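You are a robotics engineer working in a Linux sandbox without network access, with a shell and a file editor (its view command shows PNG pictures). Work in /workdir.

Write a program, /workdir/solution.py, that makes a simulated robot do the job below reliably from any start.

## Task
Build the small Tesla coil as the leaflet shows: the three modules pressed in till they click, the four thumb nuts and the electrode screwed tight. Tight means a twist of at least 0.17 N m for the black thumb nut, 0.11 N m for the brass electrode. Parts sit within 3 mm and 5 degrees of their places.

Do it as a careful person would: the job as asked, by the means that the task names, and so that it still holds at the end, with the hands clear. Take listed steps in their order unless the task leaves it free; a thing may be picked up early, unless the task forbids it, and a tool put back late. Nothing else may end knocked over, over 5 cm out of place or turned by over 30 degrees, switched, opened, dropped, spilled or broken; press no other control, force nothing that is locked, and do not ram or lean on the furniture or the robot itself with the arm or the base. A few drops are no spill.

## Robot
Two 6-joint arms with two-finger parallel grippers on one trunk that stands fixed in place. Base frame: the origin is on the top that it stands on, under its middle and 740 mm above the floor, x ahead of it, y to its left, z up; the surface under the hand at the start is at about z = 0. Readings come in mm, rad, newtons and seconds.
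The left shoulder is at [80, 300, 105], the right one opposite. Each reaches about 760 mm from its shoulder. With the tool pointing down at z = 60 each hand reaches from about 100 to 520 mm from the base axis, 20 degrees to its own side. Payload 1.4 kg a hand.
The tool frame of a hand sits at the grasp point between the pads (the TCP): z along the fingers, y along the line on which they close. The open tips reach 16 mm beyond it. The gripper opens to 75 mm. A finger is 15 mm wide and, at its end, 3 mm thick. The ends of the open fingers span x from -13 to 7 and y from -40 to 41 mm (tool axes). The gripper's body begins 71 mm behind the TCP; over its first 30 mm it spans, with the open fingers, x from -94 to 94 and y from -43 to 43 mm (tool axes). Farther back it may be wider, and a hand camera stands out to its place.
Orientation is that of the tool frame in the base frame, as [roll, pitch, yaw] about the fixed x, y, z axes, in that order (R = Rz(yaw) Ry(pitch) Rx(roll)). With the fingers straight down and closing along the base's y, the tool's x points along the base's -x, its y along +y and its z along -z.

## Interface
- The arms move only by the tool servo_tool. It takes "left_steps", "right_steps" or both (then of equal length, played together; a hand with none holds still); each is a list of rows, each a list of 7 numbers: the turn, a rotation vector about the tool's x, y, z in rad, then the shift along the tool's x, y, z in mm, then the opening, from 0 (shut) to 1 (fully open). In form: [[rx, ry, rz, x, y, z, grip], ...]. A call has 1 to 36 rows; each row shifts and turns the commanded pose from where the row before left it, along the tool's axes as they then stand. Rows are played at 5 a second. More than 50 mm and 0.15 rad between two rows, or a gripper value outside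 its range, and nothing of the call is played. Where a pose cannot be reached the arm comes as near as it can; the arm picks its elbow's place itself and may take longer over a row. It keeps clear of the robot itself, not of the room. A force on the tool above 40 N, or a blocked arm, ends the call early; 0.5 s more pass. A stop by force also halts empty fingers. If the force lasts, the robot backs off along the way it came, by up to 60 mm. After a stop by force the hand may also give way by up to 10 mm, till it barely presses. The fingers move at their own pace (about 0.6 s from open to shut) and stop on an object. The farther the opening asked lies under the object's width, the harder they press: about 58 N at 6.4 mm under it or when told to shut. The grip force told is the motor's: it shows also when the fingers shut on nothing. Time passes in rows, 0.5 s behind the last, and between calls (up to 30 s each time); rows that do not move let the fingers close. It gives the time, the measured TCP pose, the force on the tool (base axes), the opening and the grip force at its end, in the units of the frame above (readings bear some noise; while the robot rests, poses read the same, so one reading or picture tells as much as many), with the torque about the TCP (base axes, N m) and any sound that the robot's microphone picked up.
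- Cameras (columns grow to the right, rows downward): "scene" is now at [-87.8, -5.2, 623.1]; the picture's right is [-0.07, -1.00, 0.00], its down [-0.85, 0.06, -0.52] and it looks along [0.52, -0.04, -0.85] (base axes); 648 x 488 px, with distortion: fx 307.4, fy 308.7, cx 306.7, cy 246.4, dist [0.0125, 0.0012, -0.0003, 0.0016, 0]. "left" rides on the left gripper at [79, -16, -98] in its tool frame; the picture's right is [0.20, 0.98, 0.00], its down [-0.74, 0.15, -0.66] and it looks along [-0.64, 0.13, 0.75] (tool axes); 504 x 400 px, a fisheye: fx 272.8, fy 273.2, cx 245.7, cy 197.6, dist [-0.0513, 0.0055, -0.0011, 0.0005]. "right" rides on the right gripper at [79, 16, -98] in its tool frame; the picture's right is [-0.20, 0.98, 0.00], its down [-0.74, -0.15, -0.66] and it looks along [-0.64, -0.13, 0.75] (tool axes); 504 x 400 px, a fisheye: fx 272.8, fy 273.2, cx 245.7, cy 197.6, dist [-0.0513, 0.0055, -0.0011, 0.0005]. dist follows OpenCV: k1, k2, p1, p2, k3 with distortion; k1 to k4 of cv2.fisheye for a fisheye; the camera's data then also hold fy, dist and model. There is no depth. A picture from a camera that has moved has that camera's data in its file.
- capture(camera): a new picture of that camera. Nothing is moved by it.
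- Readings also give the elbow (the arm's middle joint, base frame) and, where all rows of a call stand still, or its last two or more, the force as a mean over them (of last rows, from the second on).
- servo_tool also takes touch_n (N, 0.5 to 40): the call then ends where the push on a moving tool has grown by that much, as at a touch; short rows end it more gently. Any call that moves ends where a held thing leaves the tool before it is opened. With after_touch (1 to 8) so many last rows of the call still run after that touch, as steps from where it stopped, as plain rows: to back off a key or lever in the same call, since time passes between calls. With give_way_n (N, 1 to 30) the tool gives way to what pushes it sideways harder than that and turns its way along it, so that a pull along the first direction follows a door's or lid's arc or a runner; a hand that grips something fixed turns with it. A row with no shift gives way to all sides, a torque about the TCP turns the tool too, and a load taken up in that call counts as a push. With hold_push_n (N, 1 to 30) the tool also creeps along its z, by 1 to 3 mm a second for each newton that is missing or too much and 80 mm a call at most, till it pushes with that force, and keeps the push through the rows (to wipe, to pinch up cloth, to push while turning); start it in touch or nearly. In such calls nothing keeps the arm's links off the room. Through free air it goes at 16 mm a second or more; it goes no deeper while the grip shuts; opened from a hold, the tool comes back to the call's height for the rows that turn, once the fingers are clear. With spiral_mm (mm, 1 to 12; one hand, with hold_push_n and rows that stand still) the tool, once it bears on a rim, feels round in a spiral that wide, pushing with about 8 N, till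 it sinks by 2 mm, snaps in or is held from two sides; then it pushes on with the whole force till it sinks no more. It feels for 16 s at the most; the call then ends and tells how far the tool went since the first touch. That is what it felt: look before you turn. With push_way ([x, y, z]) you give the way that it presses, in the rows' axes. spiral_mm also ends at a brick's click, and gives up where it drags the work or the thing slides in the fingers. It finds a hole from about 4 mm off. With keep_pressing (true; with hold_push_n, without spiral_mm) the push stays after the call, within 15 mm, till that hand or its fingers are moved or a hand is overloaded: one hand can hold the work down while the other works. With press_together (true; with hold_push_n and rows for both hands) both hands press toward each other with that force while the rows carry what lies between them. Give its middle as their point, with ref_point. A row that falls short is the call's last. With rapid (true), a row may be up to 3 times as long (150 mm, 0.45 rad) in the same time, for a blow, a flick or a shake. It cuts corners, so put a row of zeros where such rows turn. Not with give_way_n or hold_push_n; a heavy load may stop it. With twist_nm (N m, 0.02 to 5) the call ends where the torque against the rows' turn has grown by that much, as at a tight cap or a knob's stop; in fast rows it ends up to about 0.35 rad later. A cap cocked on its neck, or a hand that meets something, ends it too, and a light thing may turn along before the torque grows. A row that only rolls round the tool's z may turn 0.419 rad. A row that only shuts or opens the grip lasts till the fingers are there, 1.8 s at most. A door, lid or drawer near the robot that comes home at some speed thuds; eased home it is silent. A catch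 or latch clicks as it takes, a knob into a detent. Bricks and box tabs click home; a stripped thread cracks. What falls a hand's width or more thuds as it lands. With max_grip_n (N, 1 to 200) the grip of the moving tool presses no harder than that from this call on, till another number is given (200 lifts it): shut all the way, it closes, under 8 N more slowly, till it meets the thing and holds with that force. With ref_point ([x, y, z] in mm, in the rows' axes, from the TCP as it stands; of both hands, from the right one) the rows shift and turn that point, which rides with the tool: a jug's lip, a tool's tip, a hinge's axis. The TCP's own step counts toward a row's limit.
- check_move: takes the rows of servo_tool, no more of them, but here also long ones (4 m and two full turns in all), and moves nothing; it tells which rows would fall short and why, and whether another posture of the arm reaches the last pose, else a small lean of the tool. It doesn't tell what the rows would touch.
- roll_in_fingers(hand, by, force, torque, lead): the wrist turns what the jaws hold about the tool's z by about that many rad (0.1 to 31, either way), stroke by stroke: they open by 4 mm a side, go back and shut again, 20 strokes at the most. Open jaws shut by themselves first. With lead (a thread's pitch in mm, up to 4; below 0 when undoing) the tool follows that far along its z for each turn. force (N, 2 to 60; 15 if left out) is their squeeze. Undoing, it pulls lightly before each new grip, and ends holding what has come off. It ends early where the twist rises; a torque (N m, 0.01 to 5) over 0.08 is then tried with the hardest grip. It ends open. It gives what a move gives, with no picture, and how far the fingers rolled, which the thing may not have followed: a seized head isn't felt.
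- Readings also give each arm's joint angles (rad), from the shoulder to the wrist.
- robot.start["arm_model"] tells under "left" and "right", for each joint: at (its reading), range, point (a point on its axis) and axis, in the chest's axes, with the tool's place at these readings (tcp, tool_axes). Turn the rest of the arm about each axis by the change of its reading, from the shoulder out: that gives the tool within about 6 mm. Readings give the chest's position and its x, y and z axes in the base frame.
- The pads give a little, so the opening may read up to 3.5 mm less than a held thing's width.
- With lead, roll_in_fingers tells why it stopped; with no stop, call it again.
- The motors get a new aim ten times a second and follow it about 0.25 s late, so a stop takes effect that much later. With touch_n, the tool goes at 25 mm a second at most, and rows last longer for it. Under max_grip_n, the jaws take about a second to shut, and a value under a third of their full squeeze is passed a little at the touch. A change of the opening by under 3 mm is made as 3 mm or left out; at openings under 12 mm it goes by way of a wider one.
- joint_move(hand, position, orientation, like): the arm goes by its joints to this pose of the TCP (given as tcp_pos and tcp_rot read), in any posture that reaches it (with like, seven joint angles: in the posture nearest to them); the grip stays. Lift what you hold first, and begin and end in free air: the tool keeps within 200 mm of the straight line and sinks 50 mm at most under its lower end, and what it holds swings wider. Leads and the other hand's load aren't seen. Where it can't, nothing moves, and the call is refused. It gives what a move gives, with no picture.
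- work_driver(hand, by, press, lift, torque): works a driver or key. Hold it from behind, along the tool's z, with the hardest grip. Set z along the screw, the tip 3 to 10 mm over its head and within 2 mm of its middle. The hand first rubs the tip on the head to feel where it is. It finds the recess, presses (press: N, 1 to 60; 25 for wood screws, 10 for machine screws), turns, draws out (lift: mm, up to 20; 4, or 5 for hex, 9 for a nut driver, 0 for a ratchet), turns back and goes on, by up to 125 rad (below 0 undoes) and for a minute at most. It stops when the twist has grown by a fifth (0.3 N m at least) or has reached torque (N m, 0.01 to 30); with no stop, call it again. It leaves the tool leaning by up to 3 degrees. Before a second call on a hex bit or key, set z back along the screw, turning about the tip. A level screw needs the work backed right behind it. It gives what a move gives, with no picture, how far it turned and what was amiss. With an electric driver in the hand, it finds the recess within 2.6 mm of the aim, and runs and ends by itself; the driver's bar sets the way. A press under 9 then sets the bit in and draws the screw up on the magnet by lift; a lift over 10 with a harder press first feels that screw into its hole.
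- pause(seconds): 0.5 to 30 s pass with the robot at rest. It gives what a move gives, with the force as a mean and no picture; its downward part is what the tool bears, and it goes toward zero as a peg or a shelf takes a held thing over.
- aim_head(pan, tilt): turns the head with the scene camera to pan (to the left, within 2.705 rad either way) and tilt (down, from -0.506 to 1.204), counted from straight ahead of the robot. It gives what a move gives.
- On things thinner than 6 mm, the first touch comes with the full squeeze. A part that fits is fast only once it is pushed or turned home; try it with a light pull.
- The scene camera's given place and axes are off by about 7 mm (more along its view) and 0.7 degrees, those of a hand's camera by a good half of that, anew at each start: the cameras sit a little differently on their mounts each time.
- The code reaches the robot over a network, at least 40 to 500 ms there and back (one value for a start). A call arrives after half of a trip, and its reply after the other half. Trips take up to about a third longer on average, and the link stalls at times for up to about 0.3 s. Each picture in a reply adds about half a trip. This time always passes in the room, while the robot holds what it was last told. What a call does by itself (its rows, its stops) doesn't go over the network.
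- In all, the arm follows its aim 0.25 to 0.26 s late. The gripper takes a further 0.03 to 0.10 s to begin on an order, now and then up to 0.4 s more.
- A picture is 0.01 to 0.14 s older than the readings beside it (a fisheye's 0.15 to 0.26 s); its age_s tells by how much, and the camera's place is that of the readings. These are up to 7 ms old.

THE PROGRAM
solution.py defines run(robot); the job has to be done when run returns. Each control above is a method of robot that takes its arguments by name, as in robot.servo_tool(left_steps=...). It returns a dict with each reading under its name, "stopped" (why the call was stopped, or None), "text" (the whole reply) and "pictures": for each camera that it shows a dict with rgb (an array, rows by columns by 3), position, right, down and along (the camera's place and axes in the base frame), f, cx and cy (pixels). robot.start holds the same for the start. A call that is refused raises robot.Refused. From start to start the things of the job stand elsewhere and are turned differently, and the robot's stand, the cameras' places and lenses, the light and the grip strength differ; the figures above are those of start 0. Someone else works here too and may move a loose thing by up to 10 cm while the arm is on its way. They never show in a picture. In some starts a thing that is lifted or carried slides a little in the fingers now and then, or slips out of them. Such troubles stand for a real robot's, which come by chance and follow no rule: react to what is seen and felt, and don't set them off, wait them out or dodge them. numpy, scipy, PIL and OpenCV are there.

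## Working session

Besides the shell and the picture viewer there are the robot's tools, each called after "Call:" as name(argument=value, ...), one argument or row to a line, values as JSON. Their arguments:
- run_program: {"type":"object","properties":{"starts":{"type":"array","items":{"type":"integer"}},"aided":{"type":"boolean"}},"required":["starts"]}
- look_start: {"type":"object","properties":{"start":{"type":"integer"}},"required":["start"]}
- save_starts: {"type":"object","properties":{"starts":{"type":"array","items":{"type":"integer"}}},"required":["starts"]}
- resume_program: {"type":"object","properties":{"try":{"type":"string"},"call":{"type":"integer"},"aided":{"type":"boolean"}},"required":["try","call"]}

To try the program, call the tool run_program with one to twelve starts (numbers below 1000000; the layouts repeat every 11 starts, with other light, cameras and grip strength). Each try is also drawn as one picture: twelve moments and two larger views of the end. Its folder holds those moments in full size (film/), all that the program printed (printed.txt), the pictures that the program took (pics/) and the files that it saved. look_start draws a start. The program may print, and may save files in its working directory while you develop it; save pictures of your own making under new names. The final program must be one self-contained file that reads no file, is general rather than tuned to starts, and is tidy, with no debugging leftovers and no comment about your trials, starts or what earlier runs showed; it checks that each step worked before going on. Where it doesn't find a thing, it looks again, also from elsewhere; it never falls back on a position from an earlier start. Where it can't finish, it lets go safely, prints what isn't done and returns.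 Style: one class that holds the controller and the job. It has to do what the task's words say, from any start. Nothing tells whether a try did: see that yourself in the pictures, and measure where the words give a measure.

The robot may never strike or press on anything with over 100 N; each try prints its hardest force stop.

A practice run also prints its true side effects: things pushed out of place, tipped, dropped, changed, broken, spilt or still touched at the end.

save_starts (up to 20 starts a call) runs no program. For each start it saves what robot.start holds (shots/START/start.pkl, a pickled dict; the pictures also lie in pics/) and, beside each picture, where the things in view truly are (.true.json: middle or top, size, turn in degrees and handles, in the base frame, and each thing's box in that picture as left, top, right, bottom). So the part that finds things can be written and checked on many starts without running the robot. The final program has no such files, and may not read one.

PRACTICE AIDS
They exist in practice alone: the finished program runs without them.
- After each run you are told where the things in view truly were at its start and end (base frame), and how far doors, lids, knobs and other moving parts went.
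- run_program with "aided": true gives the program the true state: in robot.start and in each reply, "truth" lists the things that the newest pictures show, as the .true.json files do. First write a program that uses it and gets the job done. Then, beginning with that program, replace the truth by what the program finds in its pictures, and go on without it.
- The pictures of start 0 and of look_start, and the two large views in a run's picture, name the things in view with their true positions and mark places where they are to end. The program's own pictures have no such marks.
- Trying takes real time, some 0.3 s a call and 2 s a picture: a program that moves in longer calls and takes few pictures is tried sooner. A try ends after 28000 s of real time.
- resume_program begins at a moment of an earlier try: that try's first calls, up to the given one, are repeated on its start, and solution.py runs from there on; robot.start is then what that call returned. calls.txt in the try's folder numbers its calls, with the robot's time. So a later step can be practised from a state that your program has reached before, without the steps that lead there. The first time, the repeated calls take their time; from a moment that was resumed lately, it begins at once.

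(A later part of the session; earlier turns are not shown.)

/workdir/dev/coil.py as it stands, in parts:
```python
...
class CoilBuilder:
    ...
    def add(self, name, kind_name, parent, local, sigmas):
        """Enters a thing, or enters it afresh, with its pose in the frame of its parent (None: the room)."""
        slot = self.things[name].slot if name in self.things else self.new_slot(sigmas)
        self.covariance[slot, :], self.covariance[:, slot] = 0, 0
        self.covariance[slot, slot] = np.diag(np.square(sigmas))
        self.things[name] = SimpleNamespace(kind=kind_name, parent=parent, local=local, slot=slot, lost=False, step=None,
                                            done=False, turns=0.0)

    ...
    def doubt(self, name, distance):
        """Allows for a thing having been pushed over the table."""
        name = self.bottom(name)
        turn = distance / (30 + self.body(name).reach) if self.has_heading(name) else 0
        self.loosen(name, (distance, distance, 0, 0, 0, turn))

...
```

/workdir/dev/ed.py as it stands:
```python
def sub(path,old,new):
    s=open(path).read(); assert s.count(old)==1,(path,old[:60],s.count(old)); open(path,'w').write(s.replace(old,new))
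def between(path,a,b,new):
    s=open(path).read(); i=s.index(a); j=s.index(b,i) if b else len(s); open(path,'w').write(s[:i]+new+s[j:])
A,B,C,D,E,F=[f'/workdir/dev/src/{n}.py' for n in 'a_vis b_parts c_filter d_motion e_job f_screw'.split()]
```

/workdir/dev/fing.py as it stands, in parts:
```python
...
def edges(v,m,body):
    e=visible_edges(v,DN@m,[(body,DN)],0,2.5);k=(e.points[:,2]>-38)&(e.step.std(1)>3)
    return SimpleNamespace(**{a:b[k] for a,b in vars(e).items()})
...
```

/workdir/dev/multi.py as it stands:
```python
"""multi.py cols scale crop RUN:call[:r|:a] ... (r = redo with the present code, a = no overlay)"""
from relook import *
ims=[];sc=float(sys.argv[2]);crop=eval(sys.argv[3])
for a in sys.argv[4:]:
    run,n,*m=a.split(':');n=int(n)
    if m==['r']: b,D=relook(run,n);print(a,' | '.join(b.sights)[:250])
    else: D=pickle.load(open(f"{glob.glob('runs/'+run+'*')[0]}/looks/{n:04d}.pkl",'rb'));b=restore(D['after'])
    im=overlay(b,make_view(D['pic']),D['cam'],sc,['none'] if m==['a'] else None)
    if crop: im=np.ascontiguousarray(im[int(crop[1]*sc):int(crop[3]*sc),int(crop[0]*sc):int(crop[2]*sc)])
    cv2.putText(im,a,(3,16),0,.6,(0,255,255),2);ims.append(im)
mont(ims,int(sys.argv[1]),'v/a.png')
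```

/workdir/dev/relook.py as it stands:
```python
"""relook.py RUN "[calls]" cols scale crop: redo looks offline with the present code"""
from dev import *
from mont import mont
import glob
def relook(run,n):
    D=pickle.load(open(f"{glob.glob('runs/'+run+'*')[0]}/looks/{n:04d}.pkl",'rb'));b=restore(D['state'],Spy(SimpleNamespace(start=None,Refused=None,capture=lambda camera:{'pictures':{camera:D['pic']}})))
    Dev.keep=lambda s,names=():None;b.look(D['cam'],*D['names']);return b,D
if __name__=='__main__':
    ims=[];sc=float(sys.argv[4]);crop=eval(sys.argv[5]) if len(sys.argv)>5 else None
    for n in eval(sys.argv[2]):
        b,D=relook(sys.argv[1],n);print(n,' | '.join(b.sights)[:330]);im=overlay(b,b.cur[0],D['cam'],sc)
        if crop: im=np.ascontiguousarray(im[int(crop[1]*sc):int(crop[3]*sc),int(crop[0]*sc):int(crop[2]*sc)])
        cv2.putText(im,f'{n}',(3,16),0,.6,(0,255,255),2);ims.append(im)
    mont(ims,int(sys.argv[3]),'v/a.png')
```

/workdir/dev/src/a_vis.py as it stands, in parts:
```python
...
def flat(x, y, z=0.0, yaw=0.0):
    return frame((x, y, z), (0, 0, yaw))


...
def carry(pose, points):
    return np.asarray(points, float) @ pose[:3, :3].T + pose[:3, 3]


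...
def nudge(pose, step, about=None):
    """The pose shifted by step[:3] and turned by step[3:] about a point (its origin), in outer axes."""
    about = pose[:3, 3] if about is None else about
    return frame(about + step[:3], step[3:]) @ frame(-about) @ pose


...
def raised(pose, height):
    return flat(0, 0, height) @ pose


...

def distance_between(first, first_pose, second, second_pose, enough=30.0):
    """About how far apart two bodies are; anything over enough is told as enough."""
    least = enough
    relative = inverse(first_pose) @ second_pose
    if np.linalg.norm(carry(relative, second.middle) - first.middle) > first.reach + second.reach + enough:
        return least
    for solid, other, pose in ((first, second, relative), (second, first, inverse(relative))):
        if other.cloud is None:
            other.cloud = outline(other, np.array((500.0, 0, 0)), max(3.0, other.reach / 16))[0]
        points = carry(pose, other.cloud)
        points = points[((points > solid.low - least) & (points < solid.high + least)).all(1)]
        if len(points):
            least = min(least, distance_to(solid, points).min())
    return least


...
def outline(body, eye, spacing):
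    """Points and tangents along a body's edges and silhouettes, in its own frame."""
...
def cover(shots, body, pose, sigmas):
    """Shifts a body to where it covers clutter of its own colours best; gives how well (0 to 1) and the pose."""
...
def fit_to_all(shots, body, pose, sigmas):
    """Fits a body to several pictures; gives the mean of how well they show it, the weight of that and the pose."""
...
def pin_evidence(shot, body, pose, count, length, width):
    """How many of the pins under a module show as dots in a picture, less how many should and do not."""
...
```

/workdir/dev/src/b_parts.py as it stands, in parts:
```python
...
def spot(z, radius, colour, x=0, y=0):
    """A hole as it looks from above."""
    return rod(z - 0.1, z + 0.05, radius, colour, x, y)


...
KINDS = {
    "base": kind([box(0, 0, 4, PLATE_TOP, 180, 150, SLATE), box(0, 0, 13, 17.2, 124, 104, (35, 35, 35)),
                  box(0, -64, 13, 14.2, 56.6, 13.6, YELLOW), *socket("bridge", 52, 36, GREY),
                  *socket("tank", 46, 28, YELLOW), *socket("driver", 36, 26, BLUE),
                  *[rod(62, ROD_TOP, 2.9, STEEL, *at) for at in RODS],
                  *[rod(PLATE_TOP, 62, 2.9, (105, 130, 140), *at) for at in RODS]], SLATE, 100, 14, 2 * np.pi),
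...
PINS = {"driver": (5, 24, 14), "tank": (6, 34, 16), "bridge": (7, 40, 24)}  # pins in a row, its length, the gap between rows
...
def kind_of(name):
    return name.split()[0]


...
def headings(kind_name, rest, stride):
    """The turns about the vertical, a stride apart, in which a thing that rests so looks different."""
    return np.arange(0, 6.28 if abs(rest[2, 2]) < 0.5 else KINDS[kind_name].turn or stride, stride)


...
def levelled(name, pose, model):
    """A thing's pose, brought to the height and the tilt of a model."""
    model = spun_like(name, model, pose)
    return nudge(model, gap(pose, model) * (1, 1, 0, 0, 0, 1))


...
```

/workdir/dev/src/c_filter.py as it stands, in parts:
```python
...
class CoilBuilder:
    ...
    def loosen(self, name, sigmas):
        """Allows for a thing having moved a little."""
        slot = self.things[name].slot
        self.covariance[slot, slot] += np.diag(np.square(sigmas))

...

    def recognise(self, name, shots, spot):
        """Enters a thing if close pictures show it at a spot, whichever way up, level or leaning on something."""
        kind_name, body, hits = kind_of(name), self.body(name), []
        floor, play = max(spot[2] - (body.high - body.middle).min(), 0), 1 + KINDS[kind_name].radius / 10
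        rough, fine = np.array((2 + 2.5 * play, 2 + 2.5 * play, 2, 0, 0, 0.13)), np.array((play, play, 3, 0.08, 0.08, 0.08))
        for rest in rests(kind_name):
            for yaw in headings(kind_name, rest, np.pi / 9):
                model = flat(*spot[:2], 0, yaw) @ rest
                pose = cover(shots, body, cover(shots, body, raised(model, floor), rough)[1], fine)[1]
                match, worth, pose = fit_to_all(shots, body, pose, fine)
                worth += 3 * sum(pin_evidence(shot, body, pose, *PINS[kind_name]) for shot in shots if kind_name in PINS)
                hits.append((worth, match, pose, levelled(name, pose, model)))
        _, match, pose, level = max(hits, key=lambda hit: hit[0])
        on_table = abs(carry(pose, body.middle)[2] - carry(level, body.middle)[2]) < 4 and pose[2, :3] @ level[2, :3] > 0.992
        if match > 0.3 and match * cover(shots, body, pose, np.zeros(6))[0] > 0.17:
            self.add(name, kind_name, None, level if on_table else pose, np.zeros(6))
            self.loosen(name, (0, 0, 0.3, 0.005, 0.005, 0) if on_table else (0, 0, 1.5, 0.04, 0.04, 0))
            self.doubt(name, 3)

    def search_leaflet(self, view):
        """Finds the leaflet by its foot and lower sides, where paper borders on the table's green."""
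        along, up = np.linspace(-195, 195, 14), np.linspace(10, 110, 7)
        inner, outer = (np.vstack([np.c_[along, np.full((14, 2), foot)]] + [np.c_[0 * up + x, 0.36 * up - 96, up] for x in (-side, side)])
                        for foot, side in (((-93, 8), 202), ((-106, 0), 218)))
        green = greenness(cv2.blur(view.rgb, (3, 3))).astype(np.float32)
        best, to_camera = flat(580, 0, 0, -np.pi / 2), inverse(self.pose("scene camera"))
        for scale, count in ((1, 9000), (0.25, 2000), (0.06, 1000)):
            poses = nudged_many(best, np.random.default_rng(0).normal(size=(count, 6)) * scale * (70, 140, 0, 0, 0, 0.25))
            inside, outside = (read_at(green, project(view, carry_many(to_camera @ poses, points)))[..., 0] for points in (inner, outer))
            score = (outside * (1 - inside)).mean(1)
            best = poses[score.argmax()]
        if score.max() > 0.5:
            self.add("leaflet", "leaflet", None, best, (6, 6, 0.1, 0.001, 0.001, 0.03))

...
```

View /workdir/v/a.png

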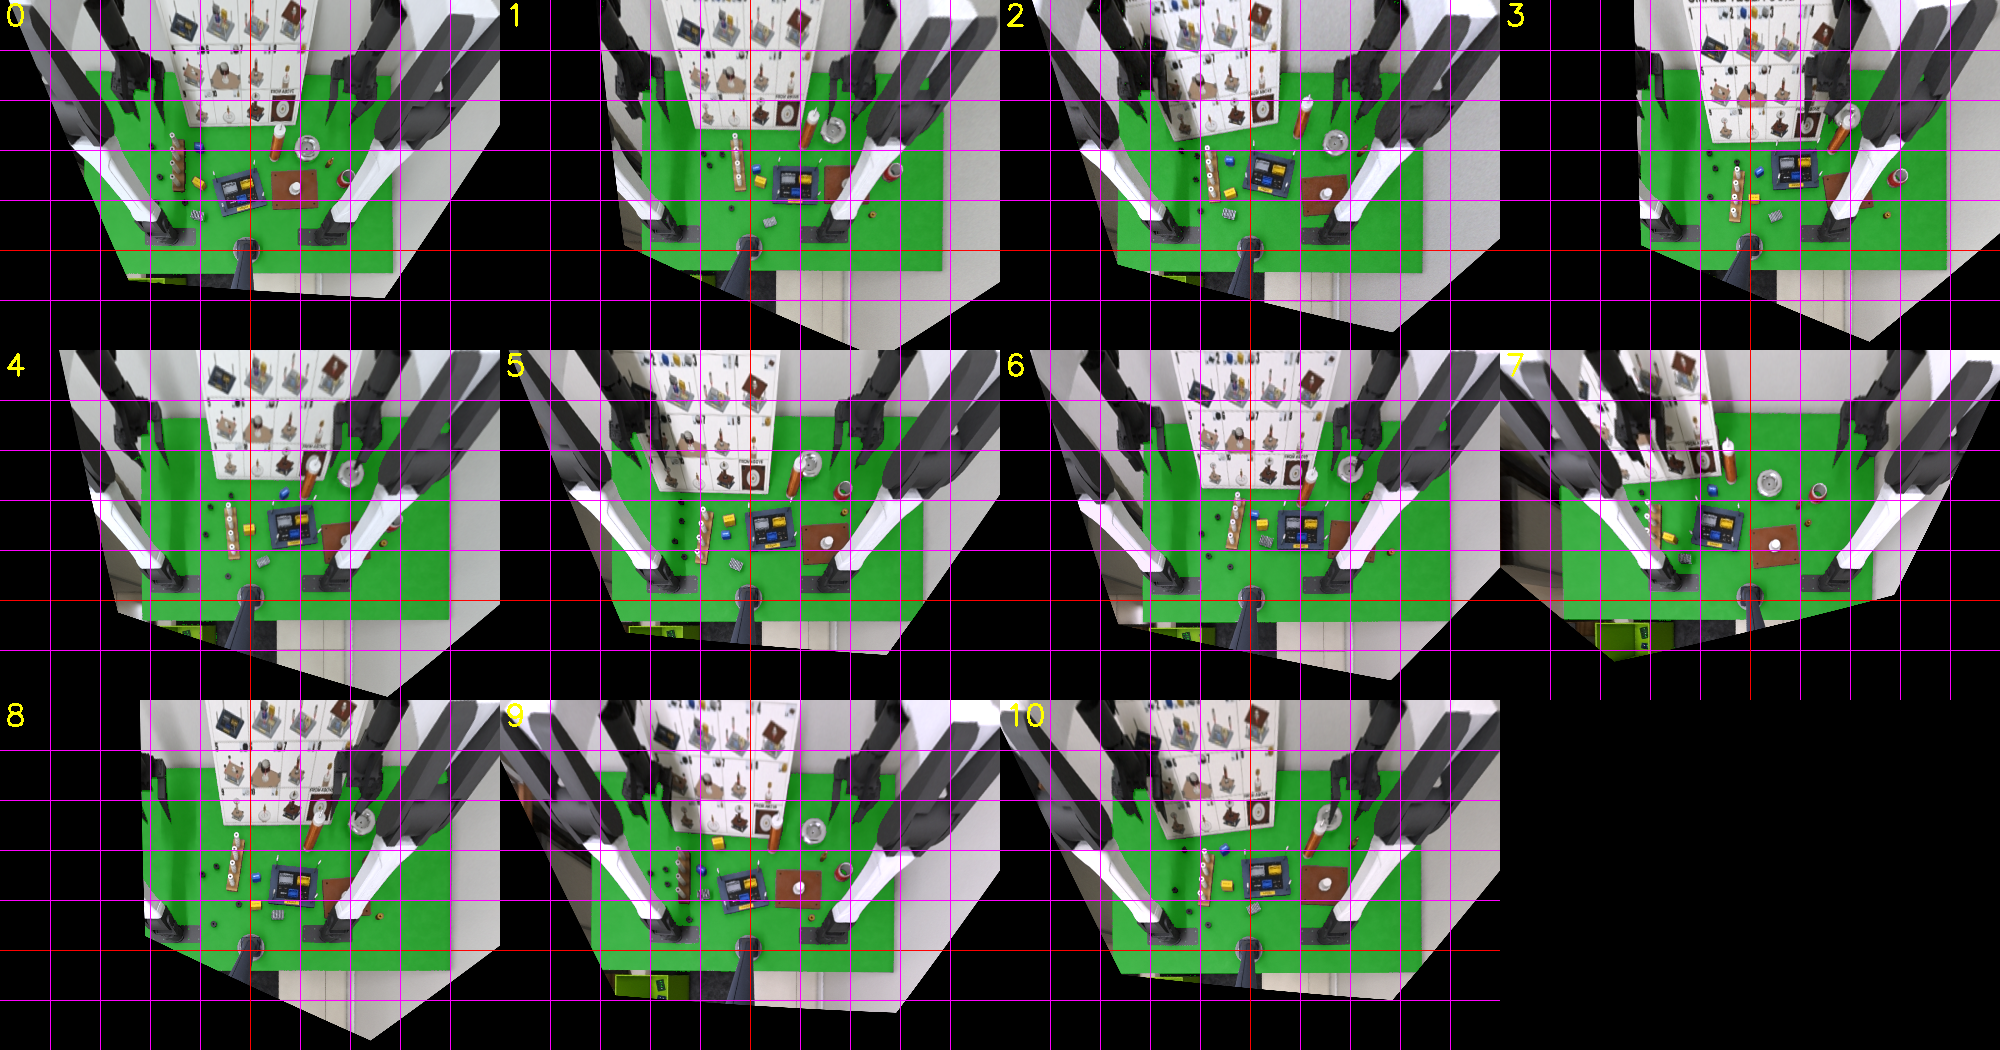

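```bash
cd /workdir; python3 dev/multi.py 3 1.0 None 031_start19:327 031_start19:330 031_start19:340 031_start18:305 031_start18:307 031_start18:452
```

```text
(no output)
```

View /workdir/v/a.png

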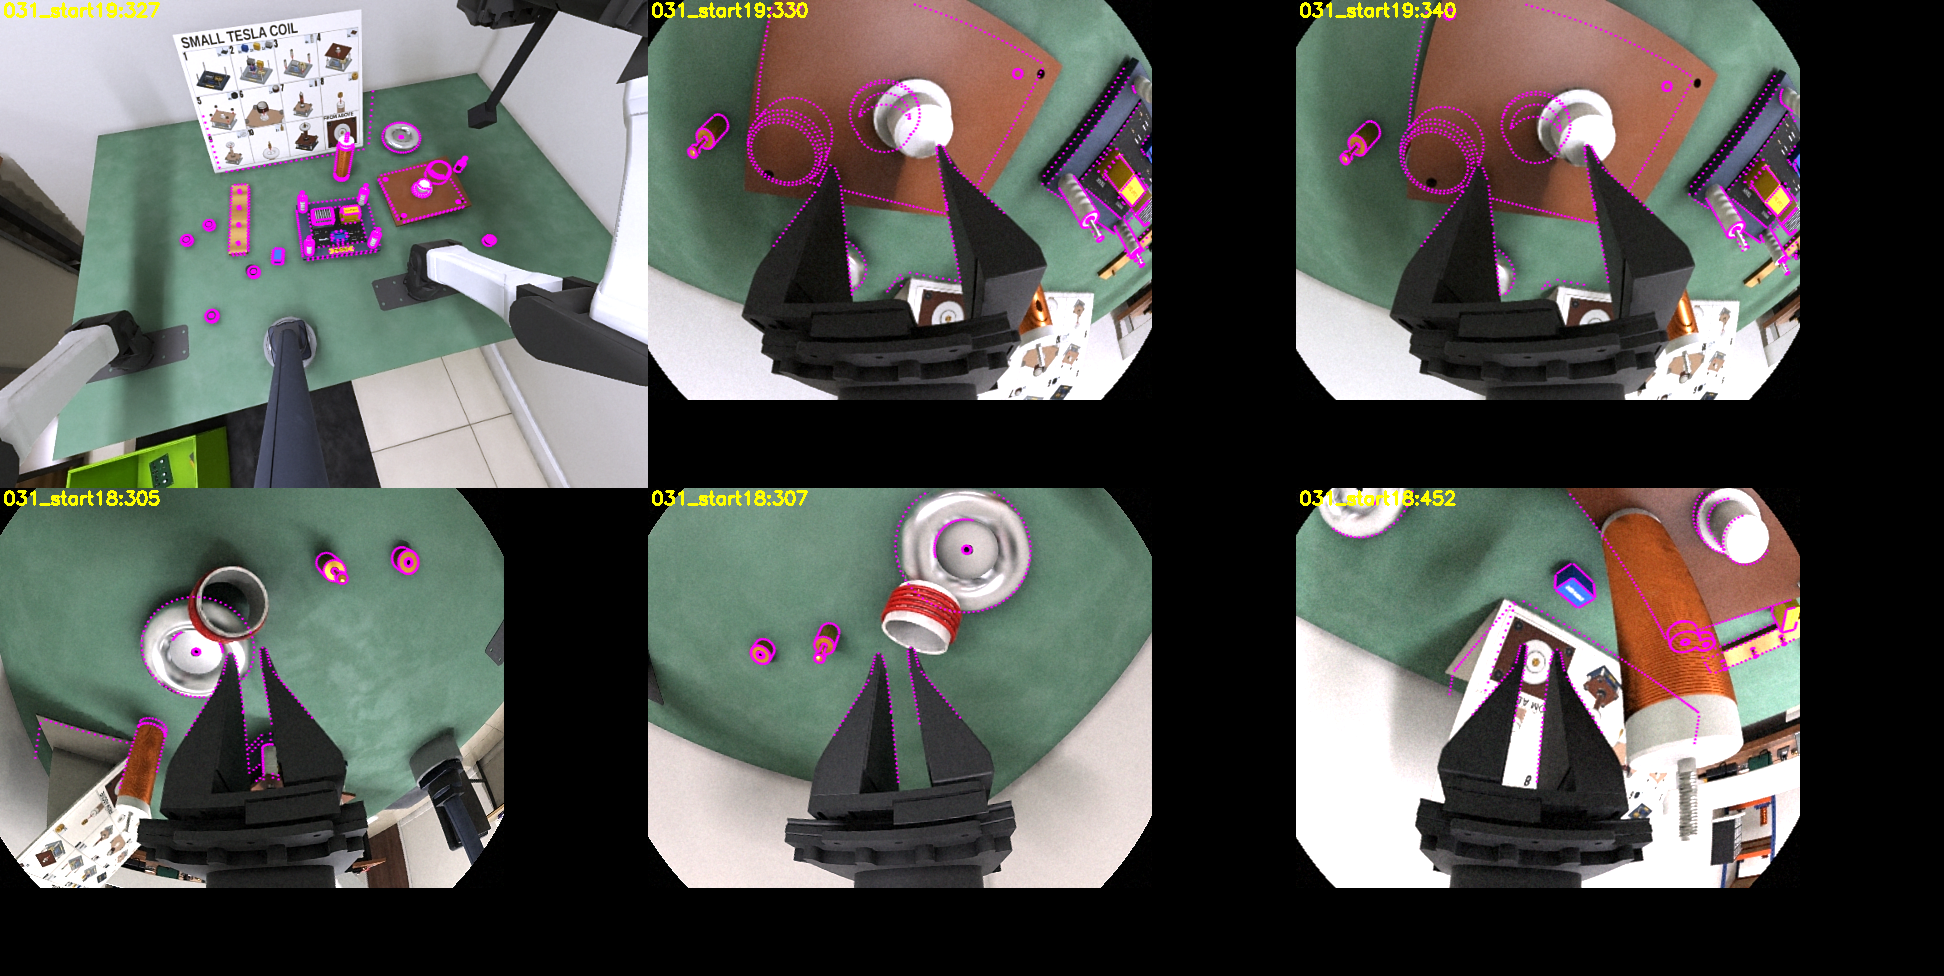

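```bash
cd /workdir; cat > /tmp/e.py <<'E'
import sys; sys.path.insert(0,'/workdir/dev')
from ed import *
between(C,'''    def recognise(self, name, shots, spot):''','''    def search_leaflet(''','''    def recognise(self, name, shots, spot):
        """Enters a thing if close pictures show it at a spot, whichever way up, level or leaning on something."""
        kind_name, body = kind_of(name), self.body(name)
        floor, play = max(spot[2] - (body.high - body.middle).min(), 0), 1 + KINDS[kind_name].radius / 10
        rough, fine = np.array((2 + 2.5 * play, 2 + 2.5 * play, 2, 0, 0, 0.13)), np.array((play, play, 3, 0.08, 0.08, 0.08))

        def rate(pose, *stages):
            for sigmas in stages:
                pose = cover(shots, body, pose, sigmas)[1]
            match, worth, pose = fit_to_all(shots, body, pose, fine)
            worth += 3 * sum(pin_evidence(shot, body, pose, *PINS[kind_name]) for shot in shots if kind_name in PINS)
            return SimpleNamespace(worth=worth, match=match, pose=pose)

        def leant(pose, angle, way):
            pose = nudge(pose, angle * np.array((0, 0, 0, np.cos(way), np.sin(way), 0)), carry(pose, body.middle))
            return raised(pose, floor - carry(pose, cloud_of(body))[:, 2].min())

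        hits = [rate(flat(*spot[:2], floor, yaw) @ rest, rough, fine)
                for rest in rests(kind_name) for yaw in headings(kind_name, rest, np.pi / 9)]
        for angle in (0.6, 0.25):
            first = max(hits, key=lambda hit: hit.worth)
            if first.match < 0.45:
                hits += [rate(leant(first.pose, angle * min(1, 50 / body.reach), way), rough, 2 * fine, fine)
                         for way in np.arange(0, 6.28, np.pi / 5)]
        best = max(hits, key=lambda hit: hit.worth)
        pose, level = best.pose, levelled(name, best.pose, max(rests(kind_name), key=lambda rest: nearness(name, best.pose, rest)))
        on_table = abs(carry(pose, body.middle)[2] - carry(level, body.middle)[2]) < 4 and pose[2, :3] @ level[2, :3] > 0.992
        if best.match > 0.3 and best.match * cover(shots, body, pose, np.zeros(6))[0] > 0.17:
            self.add(name, kind_name, None, level if on_table else pose, np.zeros(6))
            self.loosen(name, (0, 0, 0.3, 0.005, 0.005, 0) if on_table else (0, 0, 1.5, 0.04, 0.04, 0))
            self.doubt(name, 3)

''')
sub(A,'''        if other.cloud is None:
            other.cloud = outline(other, np.array((500.0, 0, 0)), max(3.0, other.reach / 16))[0]
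        points = carry(pose, other.cloud)
''','''        points = carry(pose, cloud_of(other))
''')
sub(A,'''def distance_between(''','''def cloud_of(body):
    """Points along a body's edges."""
    if body.cloud is None:
        body.cloud = outline(body, np.array((500.0, 0, 0)), max(3.0, body.reach / 16))[0]
    return body.cloud


def distance_between(''')
E
python3 /tmp/e.py; sed -n '/^def spun_like/,/^# A seat/p' dev/src/b_parts.py; cat dev/trec.py
```

```text
def spun_like(name, pose, model):
    """Of all poses in which a thing looks as it does in this one, that nearest to the model."""
    if kind_of(name) in REVERSIBLE and pose[:3, 2] @ model[:3, 2] < 0:
        pose = flipped(name, pose)
    turn, spin = KINDS[kind_of(name)].turn, yaw_of(inverse(pose) @ model)
    return pose @ flat(0, 0, 0, turn * round(spin / turn) if turn else spin)


def levelled(name, pose, model):
    """A thing's pose, brought to the height and the tilt of a model."""
    model = spun_like(name, model, pose)
    return nudge(model, gap(pose, model) * (1, 1, 0, 0, 0, 1))


# A seat: where a kind of thing goes on its parent; how far over it the foot meets the parent; how far over it the
from drops import *
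import coil
for i,c in enumerate(cases()):
    if i not in eval(sys.argv[1]) or not c.close or os.environ.get('K') and kind_of(c.name) not in os.environ['K']: continue
    b,v,cam=look(c,c.n);t0=time.time();T=np.array(c.truth[0][0]);S=min(b.traces(v,cam,c.name),key=lambda s:np.linalg.norm(s-T));shots=[]
    for n in c.close:
        b,v,cam=look(c,n);shots.append(b.shot(v,cam,KINDS[kind_of(c.name)].colour))
    got=[]
    def spy(h,key=None,**k):
        if isinstance(h,list) and h and isinstance(h[0],tuple) and len(h[0])==4: got.extend(h)
        return max(h,key=key,**k)
    coil.max=lambda *a,**k: spy(*a,**k) if len(a)==1 and 'key' in k else max(*a,**k)
    b.recognise(c.name,shots,S+np.r_[np.random.default_rng(int(os.environ.get('S',0))).normal(size=2)*4,0]);H=sorted(got,key=lambda h:-h[0]);mid=b.body(c.name).middle
    print(i,c.name,c.truth[0][2]['tilt'],f'{time.time()-t0:.0f}s',' | '.join(f'w{w:.0f} m{m:.2f} up{f(p[2,:3])} h{np.degrees(np.arctan2(p[1,2],p[0,2])):.0f} {f(carry(p,mid)-T,0)}' for w,m,p,l in H[:4]),flush=True)
```

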